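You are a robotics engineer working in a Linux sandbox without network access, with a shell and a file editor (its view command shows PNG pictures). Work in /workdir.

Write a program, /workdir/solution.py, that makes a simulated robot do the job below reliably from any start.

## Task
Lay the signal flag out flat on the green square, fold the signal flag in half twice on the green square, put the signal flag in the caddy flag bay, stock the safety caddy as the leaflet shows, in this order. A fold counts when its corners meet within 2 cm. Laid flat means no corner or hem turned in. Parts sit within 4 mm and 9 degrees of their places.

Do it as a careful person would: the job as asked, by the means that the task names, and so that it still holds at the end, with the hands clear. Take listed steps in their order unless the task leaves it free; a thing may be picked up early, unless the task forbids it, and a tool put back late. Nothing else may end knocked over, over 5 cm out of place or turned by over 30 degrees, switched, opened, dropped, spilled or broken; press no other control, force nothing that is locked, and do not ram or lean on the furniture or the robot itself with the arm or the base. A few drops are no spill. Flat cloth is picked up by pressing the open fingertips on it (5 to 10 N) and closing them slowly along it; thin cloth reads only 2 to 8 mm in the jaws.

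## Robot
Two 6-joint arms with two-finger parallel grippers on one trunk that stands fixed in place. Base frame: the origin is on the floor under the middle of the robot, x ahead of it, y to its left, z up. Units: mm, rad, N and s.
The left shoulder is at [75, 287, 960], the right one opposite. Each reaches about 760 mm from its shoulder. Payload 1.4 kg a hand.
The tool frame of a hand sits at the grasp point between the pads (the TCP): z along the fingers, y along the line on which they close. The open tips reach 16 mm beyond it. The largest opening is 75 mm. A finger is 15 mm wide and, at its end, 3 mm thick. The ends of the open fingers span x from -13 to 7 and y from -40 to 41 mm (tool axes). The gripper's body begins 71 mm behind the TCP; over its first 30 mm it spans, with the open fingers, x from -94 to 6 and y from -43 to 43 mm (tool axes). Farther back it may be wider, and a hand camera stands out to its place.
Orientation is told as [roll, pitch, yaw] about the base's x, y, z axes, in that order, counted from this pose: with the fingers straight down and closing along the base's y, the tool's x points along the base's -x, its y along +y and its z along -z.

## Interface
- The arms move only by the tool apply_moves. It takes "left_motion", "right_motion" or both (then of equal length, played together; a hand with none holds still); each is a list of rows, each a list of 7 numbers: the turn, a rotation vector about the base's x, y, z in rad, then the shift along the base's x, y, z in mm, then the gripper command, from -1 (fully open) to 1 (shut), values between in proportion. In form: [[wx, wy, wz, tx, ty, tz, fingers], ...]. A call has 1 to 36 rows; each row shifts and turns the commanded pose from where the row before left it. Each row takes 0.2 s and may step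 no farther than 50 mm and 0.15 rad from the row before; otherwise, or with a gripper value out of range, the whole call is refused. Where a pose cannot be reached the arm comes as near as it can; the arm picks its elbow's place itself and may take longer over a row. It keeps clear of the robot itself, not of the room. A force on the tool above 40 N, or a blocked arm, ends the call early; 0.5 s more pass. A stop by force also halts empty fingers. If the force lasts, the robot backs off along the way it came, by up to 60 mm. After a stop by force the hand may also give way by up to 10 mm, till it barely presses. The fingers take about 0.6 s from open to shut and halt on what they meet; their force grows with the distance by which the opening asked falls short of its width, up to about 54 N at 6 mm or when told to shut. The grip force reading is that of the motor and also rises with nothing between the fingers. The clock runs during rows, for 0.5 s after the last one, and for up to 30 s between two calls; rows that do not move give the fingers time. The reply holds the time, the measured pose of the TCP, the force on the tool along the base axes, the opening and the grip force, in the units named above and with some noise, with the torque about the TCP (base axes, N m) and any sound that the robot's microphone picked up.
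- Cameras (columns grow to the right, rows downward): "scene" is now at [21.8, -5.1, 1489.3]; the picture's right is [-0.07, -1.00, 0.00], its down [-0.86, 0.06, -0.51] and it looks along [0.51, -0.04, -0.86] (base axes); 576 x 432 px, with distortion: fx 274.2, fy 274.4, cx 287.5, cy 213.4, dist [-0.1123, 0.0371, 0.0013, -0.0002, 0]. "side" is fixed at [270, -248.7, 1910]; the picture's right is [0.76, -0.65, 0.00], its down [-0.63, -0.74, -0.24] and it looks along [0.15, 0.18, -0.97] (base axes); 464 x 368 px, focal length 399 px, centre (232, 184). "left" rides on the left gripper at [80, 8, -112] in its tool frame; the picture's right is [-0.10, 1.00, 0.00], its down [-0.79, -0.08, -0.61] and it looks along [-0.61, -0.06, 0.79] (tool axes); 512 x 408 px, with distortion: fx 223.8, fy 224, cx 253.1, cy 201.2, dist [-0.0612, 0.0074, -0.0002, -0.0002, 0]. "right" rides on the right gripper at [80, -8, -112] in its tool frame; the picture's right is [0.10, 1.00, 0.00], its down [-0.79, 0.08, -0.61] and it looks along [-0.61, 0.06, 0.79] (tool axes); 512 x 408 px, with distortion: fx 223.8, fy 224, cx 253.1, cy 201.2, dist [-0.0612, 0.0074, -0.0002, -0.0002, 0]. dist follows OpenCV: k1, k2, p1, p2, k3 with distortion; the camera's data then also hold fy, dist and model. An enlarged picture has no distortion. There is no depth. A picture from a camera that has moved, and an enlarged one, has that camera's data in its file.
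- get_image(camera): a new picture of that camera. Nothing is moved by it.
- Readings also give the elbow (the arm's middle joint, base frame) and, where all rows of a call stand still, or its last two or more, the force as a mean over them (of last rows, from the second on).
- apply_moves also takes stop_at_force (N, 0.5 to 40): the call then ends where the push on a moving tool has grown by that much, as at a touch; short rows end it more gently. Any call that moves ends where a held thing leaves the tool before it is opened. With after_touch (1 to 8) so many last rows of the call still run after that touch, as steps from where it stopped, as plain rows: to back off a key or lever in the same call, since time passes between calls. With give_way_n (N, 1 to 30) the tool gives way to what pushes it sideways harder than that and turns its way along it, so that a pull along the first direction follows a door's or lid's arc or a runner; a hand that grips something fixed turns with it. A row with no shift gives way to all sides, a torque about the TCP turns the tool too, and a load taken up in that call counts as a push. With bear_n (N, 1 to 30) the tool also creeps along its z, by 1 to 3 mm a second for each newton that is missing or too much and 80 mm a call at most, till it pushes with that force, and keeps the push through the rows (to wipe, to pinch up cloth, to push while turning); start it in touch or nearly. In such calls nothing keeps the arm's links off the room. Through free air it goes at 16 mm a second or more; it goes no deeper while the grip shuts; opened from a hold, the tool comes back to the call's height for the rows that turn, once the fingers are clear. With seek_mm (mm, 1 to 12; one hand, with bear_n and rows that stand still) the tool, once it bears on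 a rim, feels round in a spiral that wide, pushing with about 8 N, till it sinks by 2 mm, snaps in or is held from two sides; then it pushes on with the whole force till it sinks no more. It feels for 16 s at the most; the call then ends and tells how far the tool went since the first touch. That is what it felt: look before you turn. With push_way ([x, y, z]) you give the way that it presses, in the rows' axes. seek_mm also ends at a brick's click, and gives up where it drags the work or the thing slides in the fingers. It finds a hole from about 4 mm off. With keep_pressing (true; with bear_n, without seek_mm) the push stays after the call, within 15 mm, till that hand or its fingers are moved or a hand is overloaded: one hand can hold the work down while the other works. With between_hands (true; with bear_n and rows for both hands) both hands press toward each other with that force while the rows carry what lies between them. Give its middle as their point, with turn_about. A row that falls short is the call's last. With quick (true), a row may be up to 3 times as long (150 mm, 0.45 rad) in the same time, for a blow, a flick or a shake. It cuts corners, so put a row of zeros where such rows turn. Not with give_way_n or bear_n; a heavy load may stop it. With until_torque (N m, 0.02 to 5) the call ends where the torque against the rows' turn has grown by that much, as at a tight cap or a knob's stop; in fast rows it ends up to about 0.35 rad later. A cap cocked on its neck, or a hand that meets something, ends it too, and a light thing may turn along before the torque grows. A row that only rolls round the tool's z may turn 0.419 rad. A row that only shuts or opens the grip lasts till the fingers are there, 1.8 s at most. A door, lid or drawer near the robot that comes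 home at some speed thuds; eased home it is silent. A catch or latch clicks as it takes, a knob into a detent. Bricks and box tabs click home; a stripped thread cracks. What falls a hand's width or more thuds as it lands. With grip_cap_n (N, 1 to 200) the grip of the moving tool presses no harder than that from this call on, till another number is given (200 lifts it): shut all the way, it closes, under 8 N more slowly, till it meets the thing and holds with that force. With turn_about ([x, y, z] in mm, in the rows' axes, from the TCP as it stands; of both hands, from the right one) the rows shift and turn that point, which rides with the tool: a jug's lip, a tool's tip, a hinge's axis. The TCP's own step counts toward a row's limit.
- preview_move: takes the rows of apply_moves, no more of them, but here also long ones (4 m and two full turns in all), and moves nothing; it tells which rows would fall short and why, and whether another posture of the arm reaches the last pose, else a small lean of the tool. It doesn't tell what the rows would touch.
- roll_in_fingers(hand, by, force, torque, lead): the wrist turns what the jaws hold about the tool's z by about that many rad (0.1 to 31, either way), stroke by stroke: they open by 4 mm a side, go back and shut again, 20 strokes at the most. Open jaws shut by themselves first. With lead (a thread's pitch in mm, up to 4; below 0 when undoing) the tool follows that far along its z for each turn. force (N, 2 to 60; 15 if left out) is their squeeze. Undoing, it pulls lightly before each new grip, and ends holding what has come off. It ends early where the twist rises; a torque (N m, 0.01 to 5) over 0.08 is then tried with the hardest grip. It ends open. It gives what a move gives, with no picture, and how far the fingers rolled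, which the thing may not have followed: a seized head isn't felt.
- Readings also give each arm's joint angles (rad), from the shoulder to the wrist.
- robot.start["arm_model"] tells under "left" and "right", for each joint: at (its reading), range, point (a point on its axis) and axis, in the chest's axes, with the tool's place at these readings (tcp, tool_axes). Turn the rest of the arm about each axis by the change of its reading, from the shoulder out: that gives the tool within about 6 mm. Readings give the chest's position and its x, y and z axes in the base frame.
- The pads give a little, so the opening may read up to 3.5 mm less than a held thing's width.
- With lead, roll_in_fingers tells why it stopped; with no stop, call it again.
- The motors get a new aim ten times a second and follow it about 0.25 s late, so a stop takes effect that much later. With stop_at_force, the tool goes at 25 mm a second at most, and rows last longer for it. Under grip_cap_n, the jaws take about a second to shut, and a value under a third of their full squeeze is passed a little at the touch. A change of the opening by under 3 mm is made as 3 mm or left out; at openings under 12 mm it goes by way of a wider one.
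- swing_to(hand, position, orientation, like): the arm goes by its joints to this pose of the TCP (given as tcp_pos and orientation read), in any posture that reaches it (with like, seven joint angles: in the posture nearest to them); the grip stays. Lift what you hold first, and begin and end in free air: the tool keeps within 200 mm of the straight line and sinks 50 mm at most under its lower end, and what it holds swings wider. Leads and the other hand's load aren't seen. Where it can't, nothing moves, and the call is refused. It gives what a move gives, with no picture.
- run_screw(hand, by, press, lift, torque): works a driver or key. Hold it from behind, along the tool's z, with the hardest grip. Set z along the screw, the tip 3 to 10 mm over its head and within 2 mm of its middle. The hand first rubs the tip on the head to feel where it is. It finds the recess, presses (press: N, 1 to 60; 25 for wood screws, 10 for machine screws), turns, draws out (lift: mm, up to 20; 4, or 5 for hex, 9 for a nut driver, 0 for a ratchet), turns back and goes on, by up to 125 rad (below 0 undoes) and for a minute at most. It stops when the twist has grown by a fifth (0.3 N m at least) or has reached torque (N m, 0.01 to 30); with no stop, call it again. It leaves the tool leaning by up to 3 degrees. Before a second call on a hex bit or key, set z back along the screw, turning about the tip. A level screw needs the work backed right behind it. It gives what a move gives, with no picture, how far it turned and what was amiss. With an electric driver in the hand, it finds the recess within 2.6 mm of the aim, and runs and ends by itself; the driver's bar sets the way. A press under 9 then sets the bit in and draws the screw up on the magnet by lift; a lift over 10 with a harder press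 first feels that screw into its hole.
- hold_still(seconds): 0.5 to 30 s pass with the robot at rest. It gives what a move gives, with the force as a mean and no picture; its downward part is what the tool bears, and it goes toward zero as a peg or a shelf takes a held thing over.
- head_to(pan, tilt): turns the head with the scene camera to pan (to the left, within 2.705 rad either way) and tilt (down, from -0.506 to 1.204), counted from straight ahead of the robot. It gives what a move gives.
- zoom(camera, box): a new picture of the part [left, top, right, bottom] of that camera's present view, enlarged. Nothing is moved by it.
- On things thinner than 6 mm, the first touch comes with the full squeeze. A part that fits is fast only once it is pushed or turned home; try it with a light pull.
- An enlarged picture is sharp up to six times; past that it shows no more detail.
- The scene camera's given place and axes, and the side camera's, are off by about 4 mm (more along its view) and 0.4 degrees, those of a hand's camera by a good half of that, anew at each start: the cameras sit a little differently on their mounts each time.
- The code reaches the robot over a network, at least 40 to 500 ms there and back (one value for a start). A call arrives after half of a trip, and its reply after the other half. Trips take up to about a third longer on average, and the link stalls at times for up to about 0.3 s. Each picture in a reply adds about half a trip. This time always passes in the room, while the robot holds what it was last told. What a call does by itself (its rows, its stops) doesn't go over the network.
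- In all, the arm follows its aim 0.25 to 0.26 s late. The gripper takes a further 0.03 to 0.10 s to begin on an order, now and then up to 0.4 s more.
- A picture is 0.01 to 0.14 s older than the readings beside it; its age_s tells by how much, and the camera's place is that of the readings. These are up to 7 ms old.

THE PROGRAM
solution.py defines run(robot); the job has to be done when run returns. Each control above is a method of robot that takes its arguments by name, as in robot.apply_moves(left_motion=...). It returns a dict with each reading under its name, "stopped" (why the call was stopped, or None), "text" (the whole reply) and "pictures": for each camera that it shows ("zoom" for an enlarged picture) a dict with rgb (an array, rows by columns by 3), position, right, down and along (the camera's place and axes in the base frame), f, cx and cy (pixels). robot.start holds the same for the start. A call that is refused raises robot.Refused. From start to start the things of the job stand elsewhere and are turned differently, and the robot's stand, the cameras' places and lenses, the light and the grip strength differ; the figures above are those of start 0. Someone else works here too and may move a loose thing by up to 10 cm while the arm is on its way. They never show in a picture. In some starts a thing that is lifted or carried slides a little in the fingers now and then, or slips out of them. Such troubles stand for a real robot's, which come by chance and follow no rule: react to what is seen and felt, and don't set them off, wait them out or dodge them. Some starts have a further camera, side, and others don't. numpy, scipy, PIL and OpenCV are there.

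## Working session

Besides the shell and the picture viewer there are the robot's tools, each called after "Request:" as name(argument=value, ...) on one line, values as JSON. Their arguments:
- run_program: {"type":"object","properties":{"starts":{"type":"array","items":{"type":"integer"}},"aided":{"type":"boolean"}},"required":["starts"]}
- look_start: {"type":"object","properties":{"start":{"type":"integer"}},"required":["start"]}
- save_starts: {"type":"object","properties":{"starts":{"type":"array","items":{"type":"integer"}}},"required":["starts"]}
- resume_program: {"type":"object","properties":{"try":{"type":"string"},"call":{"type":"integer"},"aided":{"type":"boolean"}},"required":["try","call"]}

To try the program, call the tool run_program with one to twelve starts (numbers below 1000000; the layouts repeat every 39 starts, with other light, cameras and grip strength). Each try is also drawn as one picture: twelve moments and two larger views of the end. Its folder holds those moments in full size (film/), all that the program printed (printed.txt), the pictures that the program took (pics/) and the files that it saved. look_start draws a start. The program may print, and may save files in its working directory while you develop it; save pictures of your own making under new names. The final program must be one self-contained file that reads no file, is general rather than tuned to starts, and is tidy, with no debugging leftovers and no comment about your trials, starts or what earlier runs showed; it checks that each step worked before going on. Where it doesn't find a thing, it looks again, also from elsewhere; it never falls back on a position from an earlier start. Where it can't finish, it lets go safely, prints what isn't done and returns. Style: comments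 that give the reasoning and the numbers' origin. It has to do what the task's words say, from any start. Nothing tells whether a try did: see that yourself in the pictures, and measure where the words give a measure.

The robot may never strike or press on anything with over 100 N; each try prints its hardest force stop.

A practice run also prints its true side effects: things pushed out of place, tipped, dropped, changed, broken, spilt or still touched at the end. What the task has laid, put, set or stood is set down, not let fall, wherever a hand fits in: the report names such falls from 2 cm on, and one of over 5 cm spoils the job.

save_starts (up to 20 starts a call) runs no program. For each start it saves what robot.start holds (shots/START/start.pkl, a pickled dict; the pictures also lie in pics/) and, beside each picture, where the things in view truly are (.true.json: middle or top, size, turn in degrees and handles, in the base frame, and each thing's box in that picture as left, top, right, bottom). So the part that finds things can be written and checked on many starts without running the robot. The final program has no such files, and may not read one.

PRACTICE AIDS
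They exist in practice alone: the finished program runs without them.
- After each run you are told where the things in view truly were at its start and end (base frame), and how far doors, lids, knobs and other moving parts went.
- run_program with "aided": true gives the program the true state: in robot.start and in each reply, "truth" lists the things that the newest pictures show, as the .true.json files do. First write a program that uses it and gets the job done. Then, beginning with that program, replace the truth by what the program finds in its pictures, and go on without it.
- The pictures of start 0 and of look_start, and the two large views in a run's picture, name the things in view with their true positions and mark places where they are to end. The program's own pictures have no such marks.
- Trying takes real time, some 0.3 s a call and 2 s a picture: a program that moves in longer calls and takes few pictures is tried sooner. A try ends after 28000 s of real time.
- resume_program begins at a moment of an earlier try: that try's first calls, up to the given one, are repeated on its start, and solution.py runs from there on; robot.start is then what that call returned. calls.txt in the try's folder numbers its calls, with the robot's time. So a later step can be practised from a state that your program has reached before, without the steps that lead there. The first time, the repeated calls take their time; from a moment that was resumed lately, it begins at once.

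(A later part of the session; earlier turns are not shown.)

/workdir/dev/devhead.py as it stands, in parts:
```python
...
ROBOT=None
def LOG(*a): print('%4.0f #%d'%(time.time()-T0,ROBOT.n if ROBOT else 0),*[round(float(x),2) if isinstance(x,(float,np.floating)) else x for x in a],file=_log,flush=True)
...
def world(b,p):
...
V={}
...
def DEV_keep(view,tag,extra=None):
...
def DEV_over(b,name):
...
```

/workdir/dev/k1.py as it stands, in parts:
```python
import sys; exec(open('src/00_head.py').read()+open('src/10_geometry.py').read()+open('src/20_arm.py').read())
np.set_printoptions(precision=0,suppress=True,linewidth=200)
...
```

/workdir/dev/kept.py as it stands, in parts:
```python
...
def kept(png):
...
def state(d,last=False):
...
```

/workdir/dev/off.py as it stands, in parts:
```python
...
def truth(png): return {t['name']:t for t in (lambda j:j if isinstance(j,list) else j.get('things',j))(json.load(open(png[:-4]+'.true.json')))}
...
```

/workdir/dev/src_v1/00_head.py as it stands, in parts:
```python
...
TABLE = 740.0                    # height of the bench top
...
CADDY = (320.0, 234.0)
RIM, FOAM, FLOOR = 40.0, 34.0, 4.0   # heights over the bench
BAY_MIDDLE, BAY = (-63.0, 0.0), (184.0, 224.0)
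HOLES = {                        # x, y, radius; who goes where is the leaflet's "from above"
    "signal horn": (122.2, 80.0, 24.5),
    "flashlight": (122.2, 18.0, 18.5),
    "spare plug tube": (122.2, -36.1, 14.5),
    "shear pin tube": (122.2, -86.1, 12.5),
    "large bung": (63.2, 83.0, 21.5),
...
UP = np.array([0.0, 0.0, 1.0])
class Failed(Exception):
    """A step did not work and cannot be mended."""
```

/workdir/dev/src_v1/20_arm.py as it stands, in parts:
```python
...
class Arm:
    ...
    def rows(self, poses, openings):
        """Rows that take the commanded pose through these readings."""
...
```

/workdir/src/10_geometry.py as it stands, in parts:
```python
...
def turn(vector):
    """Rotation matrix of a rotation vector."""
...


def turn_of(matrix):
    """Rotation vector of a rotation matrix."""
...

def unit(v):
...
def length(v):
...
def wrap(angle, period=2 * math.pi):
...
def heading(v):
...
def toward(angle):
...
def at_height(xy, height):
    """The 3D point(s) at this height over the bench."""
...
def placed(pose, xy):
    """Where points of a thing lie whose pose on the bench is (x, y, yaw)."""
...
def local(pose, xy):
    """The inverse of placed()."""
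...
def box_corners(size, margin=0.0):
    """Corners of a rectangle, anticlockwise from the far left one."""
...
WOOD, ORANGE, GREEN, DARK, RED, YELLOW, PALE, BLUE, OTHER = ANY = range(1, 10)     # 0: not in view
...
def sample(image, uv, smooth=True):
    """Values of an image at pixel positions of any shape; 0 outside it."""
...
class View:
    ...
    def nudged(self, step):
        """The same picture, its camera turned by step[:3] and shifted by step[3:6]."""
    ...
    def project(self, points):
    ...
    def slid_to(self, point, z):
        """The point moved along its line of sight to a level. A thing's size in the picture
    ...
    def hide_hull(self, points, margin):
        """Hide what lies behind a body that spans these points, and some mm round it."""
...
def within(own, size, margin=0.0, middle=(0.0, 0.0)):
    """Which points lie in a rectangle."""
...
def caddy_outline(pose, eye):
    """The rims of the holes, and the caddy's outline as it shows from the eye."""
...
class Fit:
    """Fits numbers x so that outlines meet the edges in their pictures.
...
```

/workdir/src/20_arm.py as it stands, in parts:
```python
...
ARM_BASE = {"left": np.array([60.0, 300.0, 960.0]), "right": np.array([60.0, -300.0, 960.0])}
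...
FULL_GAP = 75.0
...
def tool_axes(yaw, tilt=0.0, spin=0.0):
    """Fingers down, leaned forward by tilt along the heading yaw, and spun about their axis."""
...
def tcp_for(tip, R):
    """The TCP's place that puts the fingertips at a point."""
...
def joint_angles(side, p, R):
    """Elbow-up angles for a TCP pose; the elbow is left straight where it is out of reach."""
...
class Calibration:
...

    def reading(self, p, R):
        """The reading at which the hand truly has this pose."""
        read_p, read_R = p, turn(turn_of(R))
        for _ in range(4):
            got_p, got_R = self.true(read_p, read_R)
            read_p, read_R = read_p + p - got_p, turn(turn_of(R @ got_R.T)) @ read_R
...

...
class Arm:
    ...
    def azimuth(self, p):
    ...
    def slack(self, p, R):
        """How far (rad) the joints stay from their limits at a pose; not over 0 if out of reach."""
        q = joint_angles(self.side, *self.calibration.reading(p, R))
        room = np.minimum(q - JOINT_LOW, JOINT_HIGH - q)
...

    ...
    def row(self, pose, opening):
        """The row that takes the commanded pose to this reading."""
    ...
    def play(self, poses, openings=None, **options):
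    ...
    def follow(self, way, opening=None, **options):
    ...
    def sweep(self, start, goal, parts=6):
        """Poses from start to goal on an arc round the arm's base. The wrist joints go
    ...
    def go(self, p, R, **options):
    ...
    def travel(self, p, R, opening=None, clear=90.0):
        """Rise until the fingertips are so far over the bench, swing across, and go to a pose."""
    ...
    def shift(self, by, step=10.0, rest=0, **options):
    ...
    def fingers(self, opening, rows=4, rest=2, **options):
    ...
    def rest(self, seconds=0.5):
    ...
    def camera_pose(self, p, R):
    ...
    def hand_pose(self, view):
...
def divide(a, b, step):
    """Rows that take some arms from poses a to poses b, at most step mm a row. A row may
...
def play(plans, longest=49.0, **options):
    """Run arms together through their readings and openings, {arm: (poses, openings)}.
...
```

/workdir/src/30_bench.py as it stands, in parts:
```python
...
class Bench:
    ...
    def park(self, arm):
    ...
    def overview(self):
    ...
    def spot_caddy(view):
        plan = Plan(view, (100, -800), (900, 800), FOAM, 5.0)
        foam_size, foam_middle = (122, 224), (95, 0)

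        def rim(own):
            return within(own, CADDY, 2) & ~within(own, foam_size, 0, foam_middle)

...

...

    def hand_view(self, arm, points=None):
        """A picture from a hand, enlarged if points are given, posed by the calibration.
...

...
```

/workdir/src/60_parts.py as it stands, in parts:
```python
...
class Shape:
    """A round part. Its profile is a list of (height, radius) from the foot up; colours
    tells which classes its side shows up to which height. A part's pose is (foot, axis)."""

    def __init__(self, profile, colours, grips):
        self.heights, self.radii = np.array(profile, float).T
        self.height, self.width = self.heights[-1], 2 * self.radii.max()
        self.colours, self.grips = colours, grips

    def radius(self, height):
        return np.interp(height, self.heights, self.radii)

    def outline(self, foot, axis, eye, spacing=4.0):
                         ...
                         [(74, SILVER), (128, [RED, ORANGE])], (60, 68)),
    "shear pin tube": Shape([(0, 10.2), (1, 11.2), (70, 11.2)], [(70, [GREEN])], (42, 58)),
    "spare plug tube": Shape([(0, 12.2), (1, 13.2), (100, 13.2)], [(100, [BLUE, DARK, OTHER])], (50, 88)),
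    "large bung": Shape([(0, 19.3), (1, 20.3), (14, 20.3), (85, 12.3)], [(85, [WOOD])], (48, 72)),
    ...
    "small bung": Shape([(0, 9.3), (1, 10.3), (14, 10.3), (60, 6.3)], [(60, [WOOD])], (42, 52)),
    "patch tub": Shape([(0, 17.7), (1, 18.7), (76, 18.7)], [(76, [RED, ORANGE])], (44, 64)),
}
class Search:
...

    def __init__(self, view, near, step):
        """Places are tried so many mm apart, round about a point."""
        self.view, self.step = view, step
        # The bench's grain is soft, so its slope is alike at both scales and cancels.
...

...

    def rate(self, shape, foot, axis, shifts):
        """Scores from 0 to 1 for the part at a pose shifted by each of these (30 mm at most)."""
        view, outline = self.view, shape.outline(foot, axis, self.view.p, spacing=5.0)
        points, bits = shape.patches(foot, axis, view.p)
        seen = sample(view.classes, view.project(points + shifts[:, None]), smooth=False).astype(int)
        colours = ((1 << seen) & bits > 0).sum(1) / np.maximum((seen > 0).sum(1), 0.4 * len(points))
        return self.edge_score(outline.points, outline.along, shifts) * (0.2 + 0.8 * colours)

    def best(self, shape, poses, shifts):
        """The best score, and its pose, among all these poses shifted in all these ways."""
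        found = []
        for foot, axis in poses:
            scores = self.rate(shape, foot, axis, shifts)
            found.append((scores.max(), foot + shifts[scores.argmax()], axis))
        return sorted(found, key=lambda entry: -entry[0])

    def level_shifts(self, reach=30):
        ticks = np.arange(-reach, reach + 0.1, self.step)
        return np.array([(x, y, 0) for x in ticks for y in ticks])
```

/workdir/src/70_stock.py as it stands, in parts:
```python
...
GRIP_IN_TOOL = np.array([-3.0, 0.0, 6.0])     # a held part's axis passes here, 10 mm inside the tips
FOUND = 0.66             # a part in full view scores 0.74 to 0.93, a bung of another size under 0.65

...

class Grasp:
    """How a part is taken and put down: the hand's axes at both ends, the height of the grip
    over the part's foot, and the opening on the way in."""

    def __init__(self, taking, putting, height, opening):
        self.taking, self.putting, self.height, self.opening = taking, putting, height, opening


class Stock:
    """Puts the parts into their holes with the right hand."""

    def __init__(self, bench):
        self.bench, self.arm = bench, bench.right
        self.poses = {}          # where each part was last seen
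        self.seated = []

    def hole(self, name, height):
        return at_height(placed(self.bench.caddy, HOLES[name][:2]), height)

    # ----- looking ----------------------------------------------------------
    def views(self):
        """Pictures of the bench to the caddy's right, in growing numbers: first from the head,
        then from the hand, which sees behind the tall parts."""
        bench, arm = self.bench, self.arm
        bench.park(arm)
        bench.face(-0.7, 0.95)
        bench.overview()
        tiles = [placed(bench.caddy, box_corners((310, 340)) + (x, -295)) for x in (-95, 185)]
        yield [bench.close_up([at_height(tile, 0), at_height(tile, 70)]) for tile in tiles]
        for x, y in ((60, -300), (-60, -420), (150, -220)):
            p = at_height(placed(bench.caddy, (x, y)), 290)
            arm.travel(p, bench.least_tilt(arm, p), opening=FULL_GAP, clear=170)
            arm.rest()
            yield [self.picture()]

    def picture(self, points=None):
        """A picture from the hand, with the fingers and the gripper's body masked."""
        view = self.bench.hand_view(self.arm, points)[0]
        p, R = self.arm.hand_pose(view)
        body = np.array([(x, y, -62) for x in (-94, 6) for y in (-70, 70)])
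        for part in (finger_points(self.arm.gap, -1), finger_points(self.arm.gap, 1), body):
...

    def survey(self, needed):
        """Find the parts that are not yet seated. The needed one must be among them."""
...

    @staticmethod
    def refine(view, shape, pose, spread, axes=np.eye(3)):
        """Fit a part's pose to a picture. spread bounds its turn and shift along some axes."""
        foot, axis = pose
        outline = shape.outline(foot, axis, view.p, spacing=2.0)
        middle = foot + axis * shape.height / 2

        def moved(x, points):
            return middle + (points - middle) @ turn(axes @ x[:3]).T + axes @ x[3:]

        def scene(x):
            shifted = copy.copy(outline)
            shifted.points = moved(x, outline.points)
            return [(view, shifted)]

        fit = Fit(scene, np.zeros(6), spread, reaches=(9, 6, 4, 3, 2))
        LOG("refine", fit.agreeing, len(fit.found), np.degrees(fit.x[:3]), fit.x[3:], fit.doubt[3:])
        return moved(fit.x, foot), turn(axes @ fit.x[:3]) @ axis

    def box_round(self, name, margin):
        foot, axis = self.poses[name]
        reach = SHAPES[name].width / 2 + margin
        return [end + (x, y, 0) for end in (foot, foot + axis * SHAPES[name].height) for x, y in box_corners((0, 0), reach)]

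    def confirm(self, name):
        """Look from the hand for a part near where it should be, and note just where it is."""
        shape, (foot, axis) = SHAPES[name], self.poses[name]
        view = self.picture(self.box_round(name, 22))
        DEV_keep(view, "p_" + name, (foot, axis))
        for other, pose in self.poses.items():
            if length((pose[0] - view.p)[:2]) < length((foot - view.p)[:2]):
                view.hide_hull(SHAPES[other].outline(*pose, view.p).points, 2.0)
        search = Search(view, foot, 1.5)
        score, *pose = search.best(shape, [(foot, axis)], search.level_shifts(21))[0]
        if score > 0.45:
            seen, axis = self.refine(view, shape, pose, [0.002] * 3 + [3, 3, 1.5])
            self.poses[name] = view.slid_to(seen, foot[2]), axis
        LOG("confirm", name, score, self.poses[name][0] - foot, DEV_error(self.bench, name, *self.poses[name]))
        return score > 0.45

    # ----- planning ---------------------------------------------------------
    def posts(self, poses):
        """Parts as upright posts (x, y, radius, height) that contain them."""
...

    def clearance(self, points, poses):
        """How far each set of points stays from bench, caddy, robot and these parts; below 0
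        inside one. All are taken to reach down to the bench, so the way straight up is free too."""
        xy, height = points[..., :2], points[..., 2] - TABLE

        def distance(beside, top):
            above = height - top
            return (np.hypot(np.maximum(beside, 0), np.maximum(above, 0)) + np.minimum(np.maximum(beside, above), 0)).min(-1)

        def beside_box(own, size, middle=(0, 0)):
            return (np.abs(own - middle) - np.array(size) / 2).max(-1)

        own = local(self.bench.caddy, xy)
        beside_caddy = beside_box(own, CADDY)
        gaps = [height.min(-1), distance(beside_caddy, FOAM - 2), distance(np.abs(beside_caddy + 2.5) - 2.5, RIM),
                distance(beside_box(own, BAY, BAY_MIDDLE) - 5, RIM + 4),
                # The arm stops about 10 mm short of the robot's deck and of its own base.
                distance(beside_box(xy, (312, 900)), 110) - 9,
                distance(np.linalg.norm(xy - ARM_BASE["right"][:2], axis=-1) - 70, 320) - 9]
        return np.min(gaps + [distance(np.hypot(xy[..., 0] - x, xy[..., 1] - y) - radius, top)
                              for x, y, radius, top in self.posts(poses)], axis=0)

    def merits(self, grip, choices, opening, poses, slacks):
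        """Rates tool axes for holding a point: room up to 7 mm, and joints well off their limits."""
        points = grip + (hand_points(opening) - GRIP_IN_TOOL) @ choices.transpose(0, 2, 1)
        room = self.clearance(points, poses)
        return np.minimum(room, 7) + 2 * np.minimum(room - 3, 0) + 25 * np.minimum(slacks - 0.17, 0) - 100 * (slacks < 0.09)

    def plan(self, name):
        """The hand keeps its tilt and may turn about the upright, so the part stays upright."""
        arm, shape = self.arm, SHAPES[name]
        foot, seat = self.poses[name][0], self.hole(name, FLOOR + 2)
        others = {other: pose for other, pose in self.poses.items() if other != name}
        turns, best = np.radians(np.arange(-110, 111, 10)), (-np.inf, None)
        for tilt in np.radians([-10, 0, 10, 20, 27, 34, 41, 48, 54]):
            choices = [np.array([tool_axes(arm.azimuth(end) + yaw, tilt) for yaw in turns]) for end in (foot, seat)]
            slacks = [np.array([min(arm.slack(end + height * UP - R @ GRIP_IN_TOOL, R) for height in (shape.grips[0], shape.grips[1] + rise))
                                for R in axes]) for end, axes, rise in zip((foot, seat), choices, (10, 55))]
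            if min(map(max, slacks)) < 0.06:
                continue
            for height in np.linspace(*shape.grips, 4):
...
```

```bash
cd /workdir; cp src/70_stock.py dev/old70.py; cp src/60_parts.py dev/old60.py
python3 - <<'E'
import re
s=open('src/60_parts.py').read()
s=s.replace('''    tells which classes its side shows up to which height. A part's pose is (foot, axis)."""

    def __init__(self, profile, colours, grips):
        self.heights, self.radii = np.array(profile, float).T
        self.height, self.width = self.heights[-1], 2 * self.radii.max()
        self.colours, self.grips = colours, grips

    def radius(self, height):
        return np.interp(height, self.heights, self.radii)
''','''    tells which classes its side shows up to which height; grips between which heights it is
    held; cap how far under the top the groove of a cap runs. A part's pose is (foot, axis)."""

    def __init__(self, profile, colours, grips, cap=None):
        self.heights, self.radii = np.array(profile, float).T
        self.height, self.width = self.heights[-1], 2 * self.radii.max()
        self.colours, self.grips, self.cap = colours, grips, cap

    def radius(self, height):
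        return np.interp(height, self.heights, self.radii)

    def middle(self, foot, axis):
        return foot + axis * self.height / 2

    def lying(self, spot, yaw):
        """The pose in which it lies over a spot of something level, its top toward a heading.
        It rests on the two rims that stand out most on either side of its weight."""
        weight = 0.4 * self.height
        pairs = [[i, j] for i in np.flatnonzero(self.heights <= weight) for j in np.flatnonzero(self.heights > weight)]
        pair = max(pairs, key=lambda pair: np.interp(weight, self.heights[pair], self.radii[pair]))
        slope, base = np.polyfit(self.heights[pair], self.radii[pair], 1)
        axis = unit([*toward(yaw), slope])
        return spot + UP * (base + slope * self.height / 2) - axis * self.height / 2, axis

    def leaning(self, floor, room, yaw):
        """The pose in which it leans toward a heading in a hole that is too wide for it:
        its foot touches floor and wall, its side the rim across."""
        tilts, radius = np.linspace(0, 1.0, 60), self.radii[1]
        spans = 2 * radius / np.cos(tilts) + (FOAM - FLOOR - 2 * radius * np.sin(tilts)) * np.tan(tilts)
        tilt = np.interp(2 * room, spans, tilts)
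        foot = floor + np.r_[toward(yaw) * (radius * math.cos(tilt) - room), radius * math.sin(tilt)]
        return foot, np.r_[toward(yaw) * math.sin(tilt), math.cos(tilt)]
''')
s=s.replace('[(70, [GREEN])], (42, 58))','[(70, [GREEN])], (42, 58), cap=15)').replace('(50, 88))','(50, 88), cap=15)').replace('[(76, [RED, ORANGE])], (44, 64))','[(76, [RED, ORANGE])], (44, 64), cap=15)')
a=s.index('    def rate(self'); 
s=s[:a]+'''    def rate(self, shape, foot, axis, shifts):
        """Scores from 0 to 1 for the part at a pose shifted by each of these (30 mm at most)."""
        view, outline = self.view, shape.outline(foot, axis, self.view.p, spacing=5.0)
        points, bits = shape.patches(foot, axis, view.p)
        shown, painted = self.in_sight(outline.points), self.in_sight(points)
        seen = sample(view.classes, view.project(points[painted] + shifts[:, None]), smooth=False).astype(int)
        colours = ((1 << seen) & bits[painted] > 0).sum(1) / np.maximum((seen > 0).sum(1), 0.4 * painted.sum())
        return self.edge_score(outline.points[shown], outline.along[shown], shifts) * (0.2 + 0.8 * colours)

    def in_sight(self, points):
        """Which points are not down in the foam."""
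        return (points[:, 2] > TABLE + FOAM) | ~within(local(self.caddy, points), FOAM_SIZE, 0, FOAM_MIDDLE)

    def best(self, shape, poses, reach=30):
        """For each pose the best score within reach of it, and where; the best first."""
        ticks = self.step * np.arange(-(reach // self.step), reach // self.step + 1)
        shifts, found = np.array([(x, y, 0) for x in ticks for y in ticks]), []
        for foot, axis in poses:
            scores = self.rate(shape, foot, axis, shifts)
            found.append((scores.max(), foot + shifts[scores.argmax()], axis))
        return sorted(found, key=lambda entry: -entry[0])

    def groove(self, shape, foot, axis):
        """How plainly the groove of a cap shows where this pose has it."""
        facing = unit(np.cross(np.cross(axis, self.view.p - foot), axis))
        radial = np.array([turn(axis * angle) @ facing for angle in np.linspace(-1, 1, 21)])
        ring = foot + axis * (shape.height - shape.cap) + radial * shape.width / 2
        return self.edge_score(ring, np.cross(axis, radial), np.outer(np.arange(-4, 4.1, 0.5), axis)).max()


def swivelled(shape, pose, angles):
    """A pose turned about the upright through the part's middle by each of these angles."""
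    middle = shape.middle(*pose)
    return [(middle + turn(UP * angle) @ (pose[0] - middle), turn(UP * angle) @ pose[1]) for angle in angles]


'''
s=s.replace('''    def __init__(self, view, near, step):
        """Places are tried so many mm apart, round about a point."""
        self.view, self.step = view, step''','''    def __init__(self, view, caddy, near, step):
        """Places are tried so many mm apart, round about a point."""
        self.view, self.caddy, self.step = view, caddy, step''')
open('src/60_parts.py','w').write(s)
h=open('src/00_head.py').read()
h=h.replace("BAY_MIDDLE, BAY = (-63.0, 0.0), (184.0, 224.0)\n","BAY_MIDDLE, BAY = (-63.0, 0.0), (184.0, 224.0)\nFOAM_MIDDLE, FOAM_SIZE = (95.0, 0.0), (122.0, 224.0)\n")
open('src/00_head.py','w').write(h)
b=open('src/30_bench.py').read()
b=b.replace('''        foam_size, foam_middle = (122, 224), (95, 0)

''','''
''').replace('foam_size, 0, foam_middle','FOAM_SIZE, 0, FOAM_MIDDLE')
b=b.replace('''    def hand_view(self''','''    def find_caddy(self):
        """Look anew where the caddy stands: it slides easily, and someone may move it."""
        for pan, tilt in ((-0.45, 1.0), (-0.12, 0.9), (-0.75, 0.9)):
            self.face(pan, tilt)
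            wide = self.overview()
            caddy = self.spot_caddy(wide)
            if caddy is None:
                continue
            view = self.close_up(at_height(placed(caddy, box_corners(CADDY, 30)), 20))
            fit = Fit(lambda x: [(view, caddy_outline(x, wide.p))], caddy, [30, 30, 0.1], reaches=(20, 14, 9, 5, 3, 2))
            LOG("caddy", fit.agreeing, (fit.x - self.caddy) * (1, 1, 57.3))
            if fit.agreeing > 70:
                self.caddy = fit.x
                return
        raise Failed("the caddy was not found")

    def hand_view(self''')
open('src/30_bench.py','w').write(b)
a=open('src/20_arm.py').read()
a=a.replace('''    def reading(self, p, R):''','''    def reading(self, p, R, rounds=4):''').replace("        for _ in range(4):\n            got_p","        for _ in range(rounds):\n            got_p").replace("q = joint_angles(self.side, *self.calibration.reading(p, R))","q = joint_angles(self.side, *self.calibration.reading(p, R, rounds=1))")
open('src/20_arm.py','w').write(a)

o=open('dev/old70.py').read()
head=o[:o.index('class Grasp:')].replace('FOUND = 0.66 ','LEAN = 0.12              # lets the far edge of a foot dip 2 to 5 mm into its hole\nFOUND = 0.66 ')
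def part(a,b): return o[o.index(a):o.index(b)]
new=head+'''class Grasp:
    """How a part is moved: the hand's axes as it takes and as it puts, the grip's height over
    the foot, the openings for taking and letting go, and the poses it goes from and to."""

    def __init__(self, merit, taking, putting, height, opening, release, source, goal):
        self.merit, self.taking, self.putting, self.height = merit, taking, putting, height
        self.opening, self.release, self.source, self.goal = opening, release, source, goal
        self.held = None         # once it is taken: the part's pose in the tool's axes


class PartFinder:
    """Knows where the parts are."""

    def __init__(self, bench):
        self.bench, self.arm = bench, bench.right
        self.loose = {}          # where each loose part was last seen
        self.seated = []

    def hole(self, name, height):
        return at_height(placed(self.bench.caddy, HOLES[name][:2]), height)

    @property
    def poses(self):
        return {**self.loose, **{name: (self.hole(name, FLOOR), UP) for name in self.seated}}

    def views(self):
        """Pictures of the bench: first of where the parts are laid out, then of where one may
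        have fallen or rolled, then from the hand, which sees behind the tall parts."""
        bench, arm = self.bench, self.arm
        bench.park(arm)
        bench.find_caddy()
        for pan, tiles in ((-0.7, ((-95, -295), (185, -295))), (-0.7, ((-70, 0), (170, 0), (-95, -590), (185, -590))),
                           (0.1, ((-70, 290), (190, 290)))):
            bench.face(pan, 0.95)
            bench.overview()
            corners = (placed(bench.caddy, box_corners((310, 340)) + tile) for tile in tiles)
            yield [bench.close_up([at_height(xy, 0), at_height(xy, 70)]) for xy in corners]
        for xy in ((60, -300), (-60, -420), (150, -220), (130, 0)):
            p = at_height(placed(bench.caddy, xy), 290)
            arm.travel(p, bench.least_tilt(arm, p), opening=FULL_GAP, clear=170)
            arm.rest()
            yield [self.picture()]

'''+part('    def picture(self','    def survey(self')+'''    def cells(self, view):
        """Spots 60 mm apart on the bench, the foam and the flag in its bay that a picture shows."""
        spots = [(x, y, 0) for x in range(-270, 400, 60) for y in range(-750, 460, 60) if abs(x) > 130 or abs(y) > 100]
        spots += [(x, y, FOAM if x > 30 else FLOOR + 10) for x in range(-120, 121, 60) for y in range(-90, 91, 60)]
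        spots = [at_height(placed(self.bench.caddy, (x, y)), level) for x, y, level in spots]
        return [spot for spot in spots if view.inside(view.project(spot), -10)]

    def standing(self, view, names):
        """Sightings (score, name, foot, axis) of these parts upright."""
        cells = self.cells(view)
        search = Search(view, self.bench.caddy, np.mean(cells, 0), 2.0)
        return [(score, name, foot, axis) for name in names
                for score, foot, axis in search.best(SHAPES[name], [(cell, UP) for cell in cells])]

    def fallen(self, view, names):
        """Sightings of these parts lying, or leaning in a wider hole: coarse first, then fine."""
        for name, pose in self.poses.items():
            self.hide(view, name, pose, 1.0)
        cells, yaws, sightings = self.cells(view), np.radians(np.arange(0, 360, 10)), []
        coarse, fine = (Search(view, self.bench.caddy, np.mean(cells, 0), step) for step in (5.0, 1.5))
        for name in names:
            shape = SHAPES[name]
            likely = coarse.best(shape, [shape.lying(cell, yaw) for cell in cells for yaw in yaws])[:16]
            lying = [near for _, *pose in likely for near in swivelled(shape, pose, np.radians([-5, -2.5, 0, 2.5, 5]))]
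            leaning = [shape.leaning(self.hole(other, FLOOR), HOLES[other][2], yaw) for other in HOLES for yaw in yaws
                       if other not in self.seated and HOLES[other][2] >= HOLES[name][2]]
            sightings += [(score, name, foot, axis) for score, foot, axis in fine.best(shape, lying, 6) + fine.best(shape, leaning, 3)]
        return sightings

    def survey(self, needed):
        """Find the parts that are not yet seated. The needed one must be among them."""
        sightings, self.loose = [], {}
        for views in self.views():
            for view in views:
                DEV_keep(view, "parts")
            for look in (self.standing, self.fallen):
                missing = [name for name in SHAPES if name not in self.poses]
                sightings += [sighting for view in views for sighting in look(view, missing)]
                self.loose = {}
                for score, name, *pose in sorted(sightings, key=lambda entry: -entry[0]):
                    if score > FOUND and name not in self.loose and all(
                            length(SHAPES[name].middle(*pose) - SHAPES[other].middle(*there)) > 22
                            for other, there in self.poses.items()):
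                        self.loose[name] = tuple(pose)
                        if name in missing: LOG("found", name, score, *pose, DEV_error(self.bench, name, *pose))
                LOG("missing", [(name, round(max(s[0] for s in sightings if s[1] == name), 2)) for name in SHAPES if name not in self.poses])
                if len(self.poses) == len(SHAPES):
                    return
        if needed not in self.loose:
            raise Failed(f"the {needed} was not found")

'''+part('    @staticmethod\n    def refine','    def box_round').replace('foot + axis * shape.height / 2','shape.middle(foot, axis)')+'''    @staticmethod
    def hide(view, name, pose, margin):
        view.hide_hull(SHAPES[name].outline(*pose, view.p).points, margin)

    def picture_of(self, name, pose, margin, also=()):
        """An enlarged picture from the hand round a part, with the nearer parts masked."""
        (foot, axis), shape = pose, SHAPES[name]
        view = self.picture([end + (x, y, 0) for end in (foot, foot + axis * shape.height, *also)
                             for x, y in box_corners((0, 0), shape.width / 2 + margin)])
        DEV_keep(view, "p_" + name, pose)
        for other, there in self.poses.items():
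            if other != name and length((there[0] - view.p)[:2]) < length((foot - view.p)[:2]):
                self.hide(view, other, there, 2.0)
        return view

    def confirm(self, name):
        """Look from the hand for a part near where it should be, and note just where it is."""
        shape, pose = SHAPES[name], self.loose[name]
        view, lies = self.picture_of(name, pose, 22), pose[1][2] < 0.5
        search = Search(view, self.bench.caddy, pose[0], 1.5)
        score, *near = search.best(shape, swivelled(shape, pose, np.arange(-3, 4) * 0.05) if lies else [pose], 21)[0]
        LOG("confirm", name, score)
        if score < 0.45:
            return False
        foot, axis = self.refine(view, shape, near, [0.002, 0.002, 0.04 if lies else 0.002, 3, 3, 1.5])
        ends = [(view.slid_to(foot, pose[0][2]), axis)]
        if lies and shape.cap:      # only the groove tells a tube's top from its foot
            ends.append((ends[0][0] + axis * shape.height, -axis))
            LOG("grooves", [search.groove(shape, *end) for end in ends])
            ends.sort(key=lambda end: -search.groove(shape, *end))
        self.loose[name] = ends[0]
        LOG("confirmed", self.loose[name][0] - pose[0], DEV_error(self.bench, name, *self.loose[name]))
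        return True

    def sits(self, name):
        """Look from the hand whether a part sits in its hole, and not on the foam."""
        seat = self.hole(name, FLOOR), UP
        search = Search(self.picture_of(name, seat, 25), self.bench.caddy, seat[0], 1.0)
        inside, on_top = (search.best(SHAPES[name], [(self.hole(name, level), UP)], 6)[0][0] for level in (FLOOR, FOAM))
        LOG("sits", name, inside, on_top, DEV_over(self.bench, name))
        return inside > max(0.3, on_top)


class Stock(PartFinder):
    """Puts the parts into their holes with the right hand."""

    # ----- planning ---------------------------------------------------------
'''+part('    def posts(self','    def clearance').replace('    def posts(self, poses)','    @staticmethod\n    def posts(poses)')+'''    def clearance(self, points, poses):
        """How far each set of points stays from bench, caddy, robot and these parts; below 0
        inside one. All are taken to reach down to the bench, so the way straight up is free too."""
        xy, height = points[..., :2], points[..., 2] - TABLE

        def distance(beside, top):
            above = height - top
            return (np.hypot(np.maximum(beside, 0), np.maximum(above, 0)) + np.minimum(np.maximum(beside, above), 0)).min(-1)

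        def beside_box(own, size, middle=(0, 0)):
            return (np.abs(own - middle) - np.array(size) / 2).max(-1)

        own = local(self.bench.caddy, xy)
        gaps = [height.min(-1), distance(beside_box(own, CADDY), FLOOR + 8), distance(beside_box(own, FOAM_SIZE, FOAM_MIDDLE), FOAM - 2),
                *(distance(np.abs(beside) - 2.5, RIM) for beside in (beside_box(own, CADDY) + 2.5, beside_box(own, BAY, BAY_MIDDLE) - 2.5)),
                # The arm stops about 10 mm short of the robot's deck and of its own base.
                distance(beside_box(xy, (312, 900)), 110) - 9,
                distance(np.linalg.norm(xy - ARM_BASE["right"][:2], axis=-1) - 70, 320) - 9]
        return np.min(gaps + [distance(np.hypot(xy[..., 0] - x, xy[..., 1] - y) - radius, top)
                              for x, y, radius, top in self.posts(poses)], axis=0)

    @staticmethod
    def grip_point(shape, pose, height):
        """Where a part is gripped. The fingertips reach 14 mm under that point, so on a thin
        part that lies it is raised."""
        foot, axis = pose
        return foot + axis * height + UP * max(0, 15 - shape.radius(height)) * (axis[2] < 0.5)

    def ways(self, shape, pose, tilt, stations):
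        """The tool axes all round a part at a tilt to its axis that the arm reaches at some
        stations (grip height, rise, lean), and a rating for each: joints well off their limits."""
        choices, ratings = [], []
        for yaw in np.radians(np.arange(0, 360, 10)):
            R, slack = frame_of(pose[1]) @ tool_axes(heading(pose[1]) + yaw, tilt), 1.0
            for height, rise, lean in stations:
                if slack > 0.06 and R[2, 2] < -0.3:
                    leaned = turn(R[:, 1] * lean)
                    p = pose[0] + leaned @ (self.grip_point(shape, pose, height) - pose[0] - R @ GRIP_IN_TOOL) + rise * UP
                    slack = min(slack, self.arm.slack(p, leaned @ R))
            if 0.06 < slack < 1:
                choices.append(R)
                spun = abs(wrap(heading(np.cross(R[:, 1], UP)) - self.arm.azimuth(pose[0])))
                ratings.append(25 * min(slack - 0.17, 0) - 8 * (slack < 0.09) - 0.5 * spun)
        return np.array(choices), np.array(ratings)

    def best_way(self, ways, grip, opening, poses):
        """The best of some ways, with its rating; room counts up to 7 mm, under 3 mm threefold."""
        choices, ratings = ways
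        room = self.clearance(grip + (hand_points(opening) - GRIP_IN_TOOL) @ choices.transpose(0, 2, 1), poses)
        ratings = ratings + np.minimum(room, 7) + 2 * np.minimum(room - 3, 0)
        return ratings.max(), choices[ratings.argmax()]

    def plan_move(self, name, source, goals):
        """The best grasp that takes a part from a pose to one of some others, or to its hole
        (goal None). The hand keeps its tilt to the part's axis; round that axis it is free."""
        shape, others = SHAPES[name], {other: pose for other, pose in self.poses.items() if other != name}
        (low, high), seat = shape.grips, (self.hole(name, FLOOR + 2), UP)
        upright = source[1][2] > 0.97
        best = Grasp(-np.inf, *[None] * 7)
        for tilt in np.radians([-10, 0, 10, 20, 27, 34, 41, 48, 54, 60, 66] if upright else np.arange(-138, 139, 6)):
            takings = self.ways(shape, source, tilt, [(low, 0, 0), (high, 10, 0)])
            for goal in goals if len(takings[0]) else ():
                puttings = self.ways(shape, goal or seat, tilt, [(low, 0, 0), (high, 30, 0)] if goal else
                                     [(low, 0, 0), (high, 55, 0), (high, 35, LEAN)])
                # An upright hand is stiffest and sees the hole best; past 45 degrees it creeps as it presses.
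                cost = 0 if goal else 2 * abs(tilt - 0.15) + 25 * max(0, tilt - 0.8)
                for height in np.linspace(low, high, 4) if len(puttings[0]) else ():
                    width = 2 * shape.radius(np.arange(height - 12 - 20 * (not upright), shape.height)).max()
                    put, putting = self.best_way(puttings, self.grip_point(shape, goal or seat, height), width + 7, others)
                    for opening in (width + 18, width + 11):
                        take, taking = self.best_way(takings, self.grip_point(shape, source, height), opening, {**others, name: source})
                        merit = take + put - cost - 0.05 * (height - low)       # a deep grip holds best
                        if merit > best.merit:
                            best = Grasp(merit, taking, putting, height, opening, width + 7, source, goal)
                            best.note = round(math.degrees(tilt)), round(height), round(opening - width), round(take, 1), round(put, 1), goal
        return best

    def free_spots(self, name):
        """Three spots beside the caddy, far from the other things and within easy reach."""
        others = [SHAPES[other].middle(*pose) for other, pose in self.poses.items() if other != name]
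        grid = [placed(self.bench.caddy, (x, y)) for x in range(-140, 201, 20) for y in range(-440, -199, 20)]
        spots = []
        for _ in range(3):
            spots.append(at_height(max(grid, key=lambda xy: min([130] + [length(xy - other[:2]) for other in others])
                                       - 0.3 * abs(length(xy - ARM_BASE["right"][:2]) - 360)), 0))
            grid = [xy for xy in grid if length(xy - spots[-1][:2]) > 70]
        return spots

    def plan(self, name):
        """Straight into the hole if that goes well. Else the part is first stood on a free spot,
        or laid there, turned so that it can be stood up."""
        source = self.loose[name]
        grasp = self.plan_move(name, source, [None])
        if grasp.merit < 6:
            spots = self.free_spots(name)
            moved = self.plan_move(name, source, [(spot, UP) for spot in spots])
            if moved.merit < -4 and source[1][2] < 0.5:
                laid = self.plan_move(name, source, [SHAPES[name].lying(spots[0], self.arm.azimuth(spots[0]) + yaw)
                                                     for yaw in (-2.0, 2.0)])
                moved = max(moved, laid, key=lambda grasp: grasp.merit)
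            if moved.merit > grasp.merit and (grasp.merit < -20 or self.plan_move(name, (spots[0], UP), [None]).merit > grasp.merit + 5):
                grasp = moved
        if grasp.merit < -20:
            raise Failed(f"the hand finds no room to take the {name}")
        LOG("plan", name, grasp.merit, *grasp.note)
        return grasp

    # ----- handling ---------------------------------------------------------
    @property
    def skyline(self):
        return max([RIM + 10] + [top for *_, top in self.posts(self.poses)])

    def hover(self, xy, R, opening):
        """Go over all parts to where the hand's camera sees a spot on the bench. The nearer the
        axes are to those of the grasp, the more of the arm's errors fall out."""
        arm, clear = self.arm, self.skyline + 18
        yaw = heading(np.cross(R[:, 1], UP))
        tilt = np.clip(math.atan2(R[:2, 2] @ toward(yaw), -R[2, 2]), -0.2, 0.95)
        poses = []
        for yaw, tilt in [(yaw, tilt * share) for share in (1, 0.6, 0.2)] + [(arm.azimuth(xy), t) for t in (0, 0.4, 0.8)]:
            R = tool_axes(yaw, tilt)
            p = tcp_for(at_height(xy, clear), R)
            p[2] += max(0, TABLE + clear - (p + hand_points(FULL_GAP) @ R.T)[:, 2].min())
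            # The view begins 5 degrees behind the fingers' direction, so a tilted hand stands back.
            eye = arm.camera_pose(p, R)[0]
            p[:2] -= toward(yaw) * max(0, math.tan(tilt + 0.1) * (eye[2] - TABLE) - (xy[:2] - eye[:2]) @ toward(yaw))
            poses.append((p, R))
        arm.travel(*max(poses, key=lambda pose: min(0.08, arm.slack(*pose))), opening, clear=clear + 12)
        arm.rest()

    def take(self, name):
        """Pick a part up. Gives its grasp, or None if the part was not where it was last seen."""
        arm, shape = self.arm, SHAPES[name]
        grasp = self.plan(name)
        self.hover(shape.middle(*grasp.source), grasp.taking, grasp.opening)
        if not self.confirm(name):
            return None
        grasp = self.plan(name)
        (foot, axis), R = grasp.source, grasp.taking
        grip = self.grip_point(shape, grasp.source, grasp.height)
        over = at_height(grip, max(top for *_, top in self.posts({name: grasp.source})) + 22)
        arm.travel(at_height(grip, self.skyline + 30) - R @ GRIP_IN_TOOL, R, grasp.opening, clear=self.skyline + 18)
        arm.go(over - R @ GRIP_IN_TOOL, R, step=14)
        # Each stage steers out what friction left of the one before.
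        for goal in (over - 5 * UP, over - 10 * UP, grip + 5 * UP, grip):
            p, axes = arm.pose
            stopped = arm.shift(goal - p - axes @ GRIP_IN_TOOL, step=5, rest=1, stop_at_force=9)
            p, axes = arm.pose
            if stopped and length(p + axes @ GRIP_IN_TOOL - grip) > 7:
                self.withdraw()
                return None
        LOG("at grip", p + axes @ GRIP_IN_TOOL - grip, np.degrees(turn_of(axes @ R.T)))
        arm.fingers(0, rows=5, rest=1)
        p, axes = arm.pose
        LOG("gripped", arm.gap, arm.force, p + axes @ GRIP_IN_TOOL - grip)
        if arm.gap < 2 * shape.radius(grasp.height) - 5:
            arm.fingers(grasp.opening)
            self.withdraw()
            return None
        # The fingers have centred the part between them.
        grasp.held = axes.T @ (foot - p) * (1, 0, 1), unit(axes.T @ axis * (1, 0, 1))
        del self.loose[name]
        return grasp

    @property
    def holds(self):
        return self.arm.opening == 0 and self.arm.gap > 5

    def withdraw(self):
        p, R = self.arm.aimed
        self.arm.go(np.r_[p[:2], max(p[2], TABLE + self.skyline + 35)], R, step=18)

    def held_pose(self, grasp):
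        p, R = self.arm.pose
        return p + R @ grasp.held[0], R @ grasp.held[1]

    def carry(self, name, grasp, goal, R):
        """Take the held part's foot to a point, no higher than the way asks for, so that a
        fall would be short. Gives whether it got there."""
        arm, shape = self.arm, SHAPES[name]
        foot, axis = grasp.held
        across = np.array([frame_of(axis) @ (*toward(angle), 0) for angle in np.arange(8) * math.pi / 4])
        # The part is taken to hang 12 mm lower, as it may slide in the fingers.
        body = np.vstack([hand_points(arm.gap)] + [foot + height * axis + across * shape.width / 2
                                                   for height in np.linspace(-12, shape.height, 5)])
        start, end = arm.aimed, (goal - R @ foot, R)
        for rise in np.arange(45, 220, 10):
            a, b = ((np.r_[p[:2], max(p[2], TABLE + rise - (R @ foot)[2])], R) for p, R in (start, end))
            way = [a, *arm.sweep(a, b, 16)]
            if self.clearance(np.array([p + body @ R.T for p, R in way[1:-1]]), self.poses).min() > 10:
                break
        LOG("carry at", rise)
        if DEV_drop(self, name, a, way): return False
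        return not (arm.go(*a, step=15) or arm.follow(way[2::2], step=22) or arm.go(*end, step=14, rest=2)) and self.holds

    def steer(self, grasp, spot, axis, step=3.0, **options):
        """Move the command by what the held part lacks to have its foot at a spot, along an axis."""
        arm, (foot, now) = self.arm, self.held_pose(grasp)
        lean = turn(np.cross(now, axis))
        goal = arm.aim[0] + spot - foot + (lean - np.eye(3)) @ (arm.pose[0] - foot), lean @ arm.aim[1]
        return arm.play([row[arm] for row in divide({arm: arm.aim}, {arm: goal}, step)] + [goal], **options)

    def sink(self, grasp, level):
        """Lower the held part's foot to a level, and give how much of the way is left. Friction
        in the joints can feel like a touch, so only one that comes twice at a place counts."""
        left = self.held_pose(grasp)[0][2] - level
        for _ in range(4):
            before = left
            self.arm.shift(-left * UP, step=2.5, rest=1, stop_at_force=6)
            left = self.held_pose(grasp)[0][2] - level
            LOG("sink", left, self.arm.force)
            if left < 3.5 or left > before - 1.5:
                break
        return left

    def let_go(self, grasp):
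        self.arm.fingers(grasp.release, rows=3, rest=1)
        self.withdraw()

    def set_down(self, name, grasp, pose, R):
        """Set the held part down in a pose."""
        if self.carry(name, grasp, pose[0] + 30 * UP, R):
            self.steer(grasp, pose[0] + 22 * UP, pose[1], step=5, stop_at_force=8)
            self.sink(grasp, pose[0][2] - 3)
            self.loose[name] = np.r_[self.held_pose(grasp)[0][:2], pose[0][2]], pose[1]
            self.let_go(grasp)

    def measure(self, name, grasp):
        """Find hole and held part in one picture, so that errors of the arm and of the camera's
        mount fall out. Gives whether the hole was made out."""
        arm, shape, bench = self.arm, SHAPES[name], self.bench
        (foot, axis), hole = self.held_pose(grasp), self.hole(name, FOAM)
        view = self.picture_of(name, (foot, axis), 14, also=[hole])
        p, R = arm.hand_pose(view)
        # It may have slid down between the pads: its foot is the first full arc below the grip.
        side = R[:, 1]
        ahead, slides = np.cross(side, axis), np.arange(-6, 36.0)
        outline = shape.outline(foot, axis, view.p, spacing=1.0)
        arc = ((outline.points - foot) @ axis < 3) & (np.abs(outline.along @ axis) < 0.1)
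        search = Search(view, bench.caddy, foot, 1.0)
        scores = np.array([search.edge_score(outline.points[arc], outline.along[arc], aside * side - np.outer(slides, axis))
                           for aside in np.arange(-3, 3.1)])
        best = scores.max(0)
        LOG("held", "".join(str(min(9, int(10 * x))) for x in best))
        if best.max() > 0.35:
            first = np.argmax((best > 0.7 * best.max()) & (best >= np.r_[best[1:], 0]))
            slid = abs(slides[first]) > 4
            near = foot + (scores[:, first].argmax() - 3) * side - slid * slides[first] * axis
            LOG("slide", slides[first], scores[:, first].argmax() - 3)
            foot, axis = self.refine(view, shape, (near, axis), [0.015, 0.02, 0.001, 2, 3, 3 if slid else 1.5], np.c_[ahead, side, axis])
            foot = view.slid_to(foot, near[2])
            grasp.held = R.T @ (foot - p), R.T @ axis
        for other, pose in {**self.poses, name: (foot, axis)}.items():
            self.hide(view, other, pose, 1.0)

        def caddy_at(x):
            yaw = bench.caddy[2] + x[2]
            return np.r_[hole[:2] + x[:2] - placed(np.array([0, 0, yaw]), HOLES[name][:2]), yaw]

        fit = Fit(lambda x: [(view.nudged([0, 0, 0, 0, 0, -x[3]]), caddy_outline(caddy_at(x), view.p))],
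                  np.zeros(4), [4, 4, 0.015, 1.5], reaches=(18, 12, 8, 5, 3, 2))
        LOG("hole", fit.agreeing, fit.found.sum(), fit.x, "foot", foot - hole - fit.x[[0, 1, 3]], np.degrees(axis[:2]), DEV_over(self.bench, name))
        if fit.agreeing <= max(8, 0.5 * fit.found.sum()):
            return False
        bench.caddy = bench.caddy + (view.slid_to(hole + fit.x[[0, 1, 3]], hole[2]) - hole)
        return True

    def feed(self, grasp, hole, aside):
        """A hole has 1.3 mm of play, less than the arm's friction leaves. So the part comes down
        3 mm short of it, leaning: its far edge dips in, and the rim leads it to the middle as
        it slides ahead. Gives how deep it got."""
        arm = self.arm
        side = unit(arm.pose[1][:, 1] * (1, 1, 0))
        ahead = np.cross(side, UP)
        aim, axis = hole - 3 * ahead + aside * side, unit(UP + LEAN * ahead)
        for height in (24, 15, 8):
            self.steer(grasp, aim + height * UP, axis, step=5 if height > 20 else 3)
        free, notes = arm.force[2], []
        self.steer(grasp, aim - 8 * UP, axis, step=2, stop_at_force=4)
        for _ in range(10):
            forward, across, height = (self.held_pose(grasp)[0] - hole) @ np.c_[ahead, side, UP]
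            notes.append(np.round([forward, across, height, arm.force[2] - free], 1))
            if height < -6.5 or forward > 4 or not self.holds:
                break
            arm.shift(2 * ahead - np.clip(across - aside, -1, 1) * side - 2 * (arm.force[2] - free < 10) * UP, step=1.6)
        LOG("feed", *notes)
        if height > -6.5:
            return -height
        self.steer(grasp, self.held_pose(grasp)[0] - 8 * UP, UP, step=4)
        return FOAM - FLOOR - self.sink(grasp, TABLE + FLOOR)

    def insert(self, name, grasp):
        """Put the held part into its hole. Gives whether it went in."""
        arm = self.arm
        for attempt, aside in enumerate((0, 0, 2, -2, 0, 3.5, -3.5)):
            if not self.measure(name, grasp) and self.holds:
                self.bench.find_caddy()
                if not self.carry(name, grasp, self.hole(name, FOAM + 32), grasp.putting):
                    return False
                self.measure(name, grasp)
            if not self.holds:
                return False
            depth = self.feed(grasp, self.hole(name, FOAM), aside)
            LOG("depth", depth, "attempt", attempt)
            # From 20 mm on the hole guides it, and it has less than 10 mm to sink.
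            if depth > 20 or not self.holds:
                return self.holds
            arm.shift((max(depth, 0) + 10) * UP, step=4)
            self.steer(grasp, self.hole(name, FOAM + 32 + max(-depth, 0)), UP, step=6)
            arm.rest()
        return False

    def stock(self, name):
        """Get a part into its hole, wherever it is or gets to on the way."""
        for _ in range(10):
            if name not in self.loose:
                self.survey(name)
            grasp = self.take(name)
            if grasp is None:
                del self.loose[name]
            elif grasp.goal:
                self.set_down(name, grasp, grasp.goal, grasp.putting)
            elif self.carry(name, grasp, self.hole(name, FOAM + 32), grasp.putting) and self.insert(name, grasp):
                self.seated.append(name)
                self.let_go(grasp)
                if self.sits(name):
                    LOG("SEATED", name)
                    return
                self.seated.remove(name)
            if self.holds:
                self.set_down(name, grasp, grasp.source, grasp.taking)
            if self.holds:
                break
            LOG("AGAIN", name)
        raise Failed(f"the {name} could not be put in")
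'''
open('src/70_stock.py','w').write(new)
E
cat >> dev/devhead.py <<'E'
def DEV_drop(s,name,a,way):
    "practice only: let the part fall somewhere on its way"
    share=V.get('drops',{}).pop(name,None)
    if share is None: return False
    k=max(1,int(share*16)); s.arm.go(*a,step=15); rows=[]; at=s.arm.aimed
    for pose in way[1:]:
        rows+=[s.arm.calibration.reading(*r[s.arm]) for r in divide({s.arm:at},{s.arm:pose},22)]; at=pose
    k=int(share*len(rows)); rows=rows[:k+3]; s.arm.play(rows,[0]*k+[60]*(len(rows)-k)); s.arm.fingers(0); LOG('DROPPED',name,share); return True
def DEV_error(b,name,foot,axis):
    if name not in ROBOT.truth: return ''
    t=ROBOT.truth[name]; m=foot+axis*SHAPES[name].height/2; return 'err %s tilt %d yaw %d/%d'%(np.round(m-np.r_[world(b,t['centre']),t['centre'][2]],1),t['tilt'],t['yaw'],np.degrees(heading(axis)))
E
cat > dev/t_fall.py <<'E'
__name__='x'; exec(open('/workdir/dev/kept.py').read()); import time
class B: pass
for f,names,seated in (('runs/127_start1/s258_parts.png',['patch tub','shear pin tube'],['flashlight','signal horn']),('runs/128_start10/s187_parts.png',['large bung','medium bung'],list(SHAPES)[:4]),('runs/128_start10/s190_parts.png',['large bung','medium bung'],list(SHAPES)[:4])):
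    v,T=kept(f); st=state(os.path.dirname(f)); b=getattr(st,'bench',st); s=Stock(b); s.seated=seated
    t=time.time(); up=s.standing(v,names); t1=time.time(); r=s.fallen(v,names); print(f,len(s.cells(v)),t1-t,time.time()-t1)
    for n in names:
        print(n,'up %.2f'%max(x[0] for x in up if x[1]==n),T[n]['centre'],T[n]['yaw'],T[n]['tilt'])
        for x in sorted([x for x in r if x[1]==n],key=lambda x:-x[0])[:3]:
            print('   %.2f'%x[0],SHAPES[n].middle(*x[2:]),np.degrees(heading(x[3])).round(),np.degrees(np.arccos(x[3][2])).round(),*([Search(v,b.caddy,x[2],1.5).groove(SHAPES[n],*e).round(2) for e in (x[2:],(x[2]+x[3]*SHAPES[n].height,-x[3]))] if SHAPES[n].cap else ()))
        pose=sorted([x for x in r if x[1]==n],key=lambda x:-x[0])[0][2:]; s.loose={n:pose}; t=time.time()
        try: s.plan(n)
        except Failed as e: print(e)
        print('   plan time',time.time()-t); s.loose={}
E
python3 dev/t_fall.py
```

```text
runs/127_start1/s258_parts.png 87 1.6738100051879883 15.66794729232788
patch tub up 0.45 [538.0, -346.0, 759.0] 99.0 90
   0.91 [ 535.6 -350.1  758.7] -170.0 90.0 0.0 0.91
   0.91 [ 535.6 -350.1  758.7] -172.0 90.0 0.0 0.91
   0.90 [ 534.1 -350.1  758.7] 7.0 90.0 0.91 0.0
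plan patch tub 8.181292775829673 -42 57 11 4.5 6.1 None
   plan time 1.0181512832641602
shear pin tube up 0.81 [521.0, -171.0, 777.0] 146.0 39
   0.85 [ 571.6 -170.4  751.2] 115.0 90.0 0.16 0.54
   0.82 [ 574.6 -170.4  751.2] 112.0 90.0 0.13 0.51
   nan [ 562.6 -169.9  751.2] 95.0 90.0 0.1 0.39
the hand finds no room to take the shear pin tube
   plan time 8.979786396026611
runs/128_start10/s187_parts.png 87 1.7626056671142578 18.38636803627014
large bung up 0.43 [488.0, -496.0, 757.0] -22.0 96
   0.74 [ 484.4 -501.   757.1] 70.0 96.0
   0.73 [ 484.4 -501.   757.1] 72.0 96.0
   0.71 [ 482.9 -499.5  757.1] 68.0 96.0
plan large bung 10.158738442812066 60 48 11 3.2 7.0 (array([ 309.3, -569.4,  740. ]), array([0., 0., 1.]))
   plan time 5.7661967277526855
medium bung up 0.46 [276.0, -403.0, 753.0] -37.0 96
   0.53 [ 538.1 -328.1  753. ] 5.0 96.0
   0.53 [ 539.6 -328.1  753. ] 3.0 96.0
   0.52 [ 541.1 -328.1  753. ] 0.0 96.0
plan medium bung -15.524264005345135 102 44 11 -17.0 1.5 (array([ 432. , -361.6,  756.7]), array([-0.6, -0.8, -0.1]))
   plan time 1.5528621673583984
runs/128_start10/s190_parts.png 93 1.9420313835144043 19.22524619102478
large bung up 0.41 [488.0, -496.0, 757.0] -22.0 96
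   0.58 [ 753.9 -463.3  757.1] -88.0 96.0
   0.58 [ 753.9 -461.8  757.1] -85.0 96.0
   0.58 [ 753.9 -461.8  757.1] -85.0 96.0
the hand finds no room to take the large bung
   plan time 2.6877236366271973
medium bung up 0.45 [276.0, -403.0, 753.0] -37.0 96
   0.47 [ 645.1 -792.7  753. ] 95.0 96.0
   0.47 [ 644.6 -792.7  753. ] 95.0 96.0
   0.47 [ 644.6 -795.7  753. ] 92.0 96.0
the hand finds no room to take the medium bung
   plan time 1.10359525680542<string>:1550: RuntimeWarning: invalid value encountered in divide
<string>:1542: RuntimeWarning: invalid value encountered in divide
```

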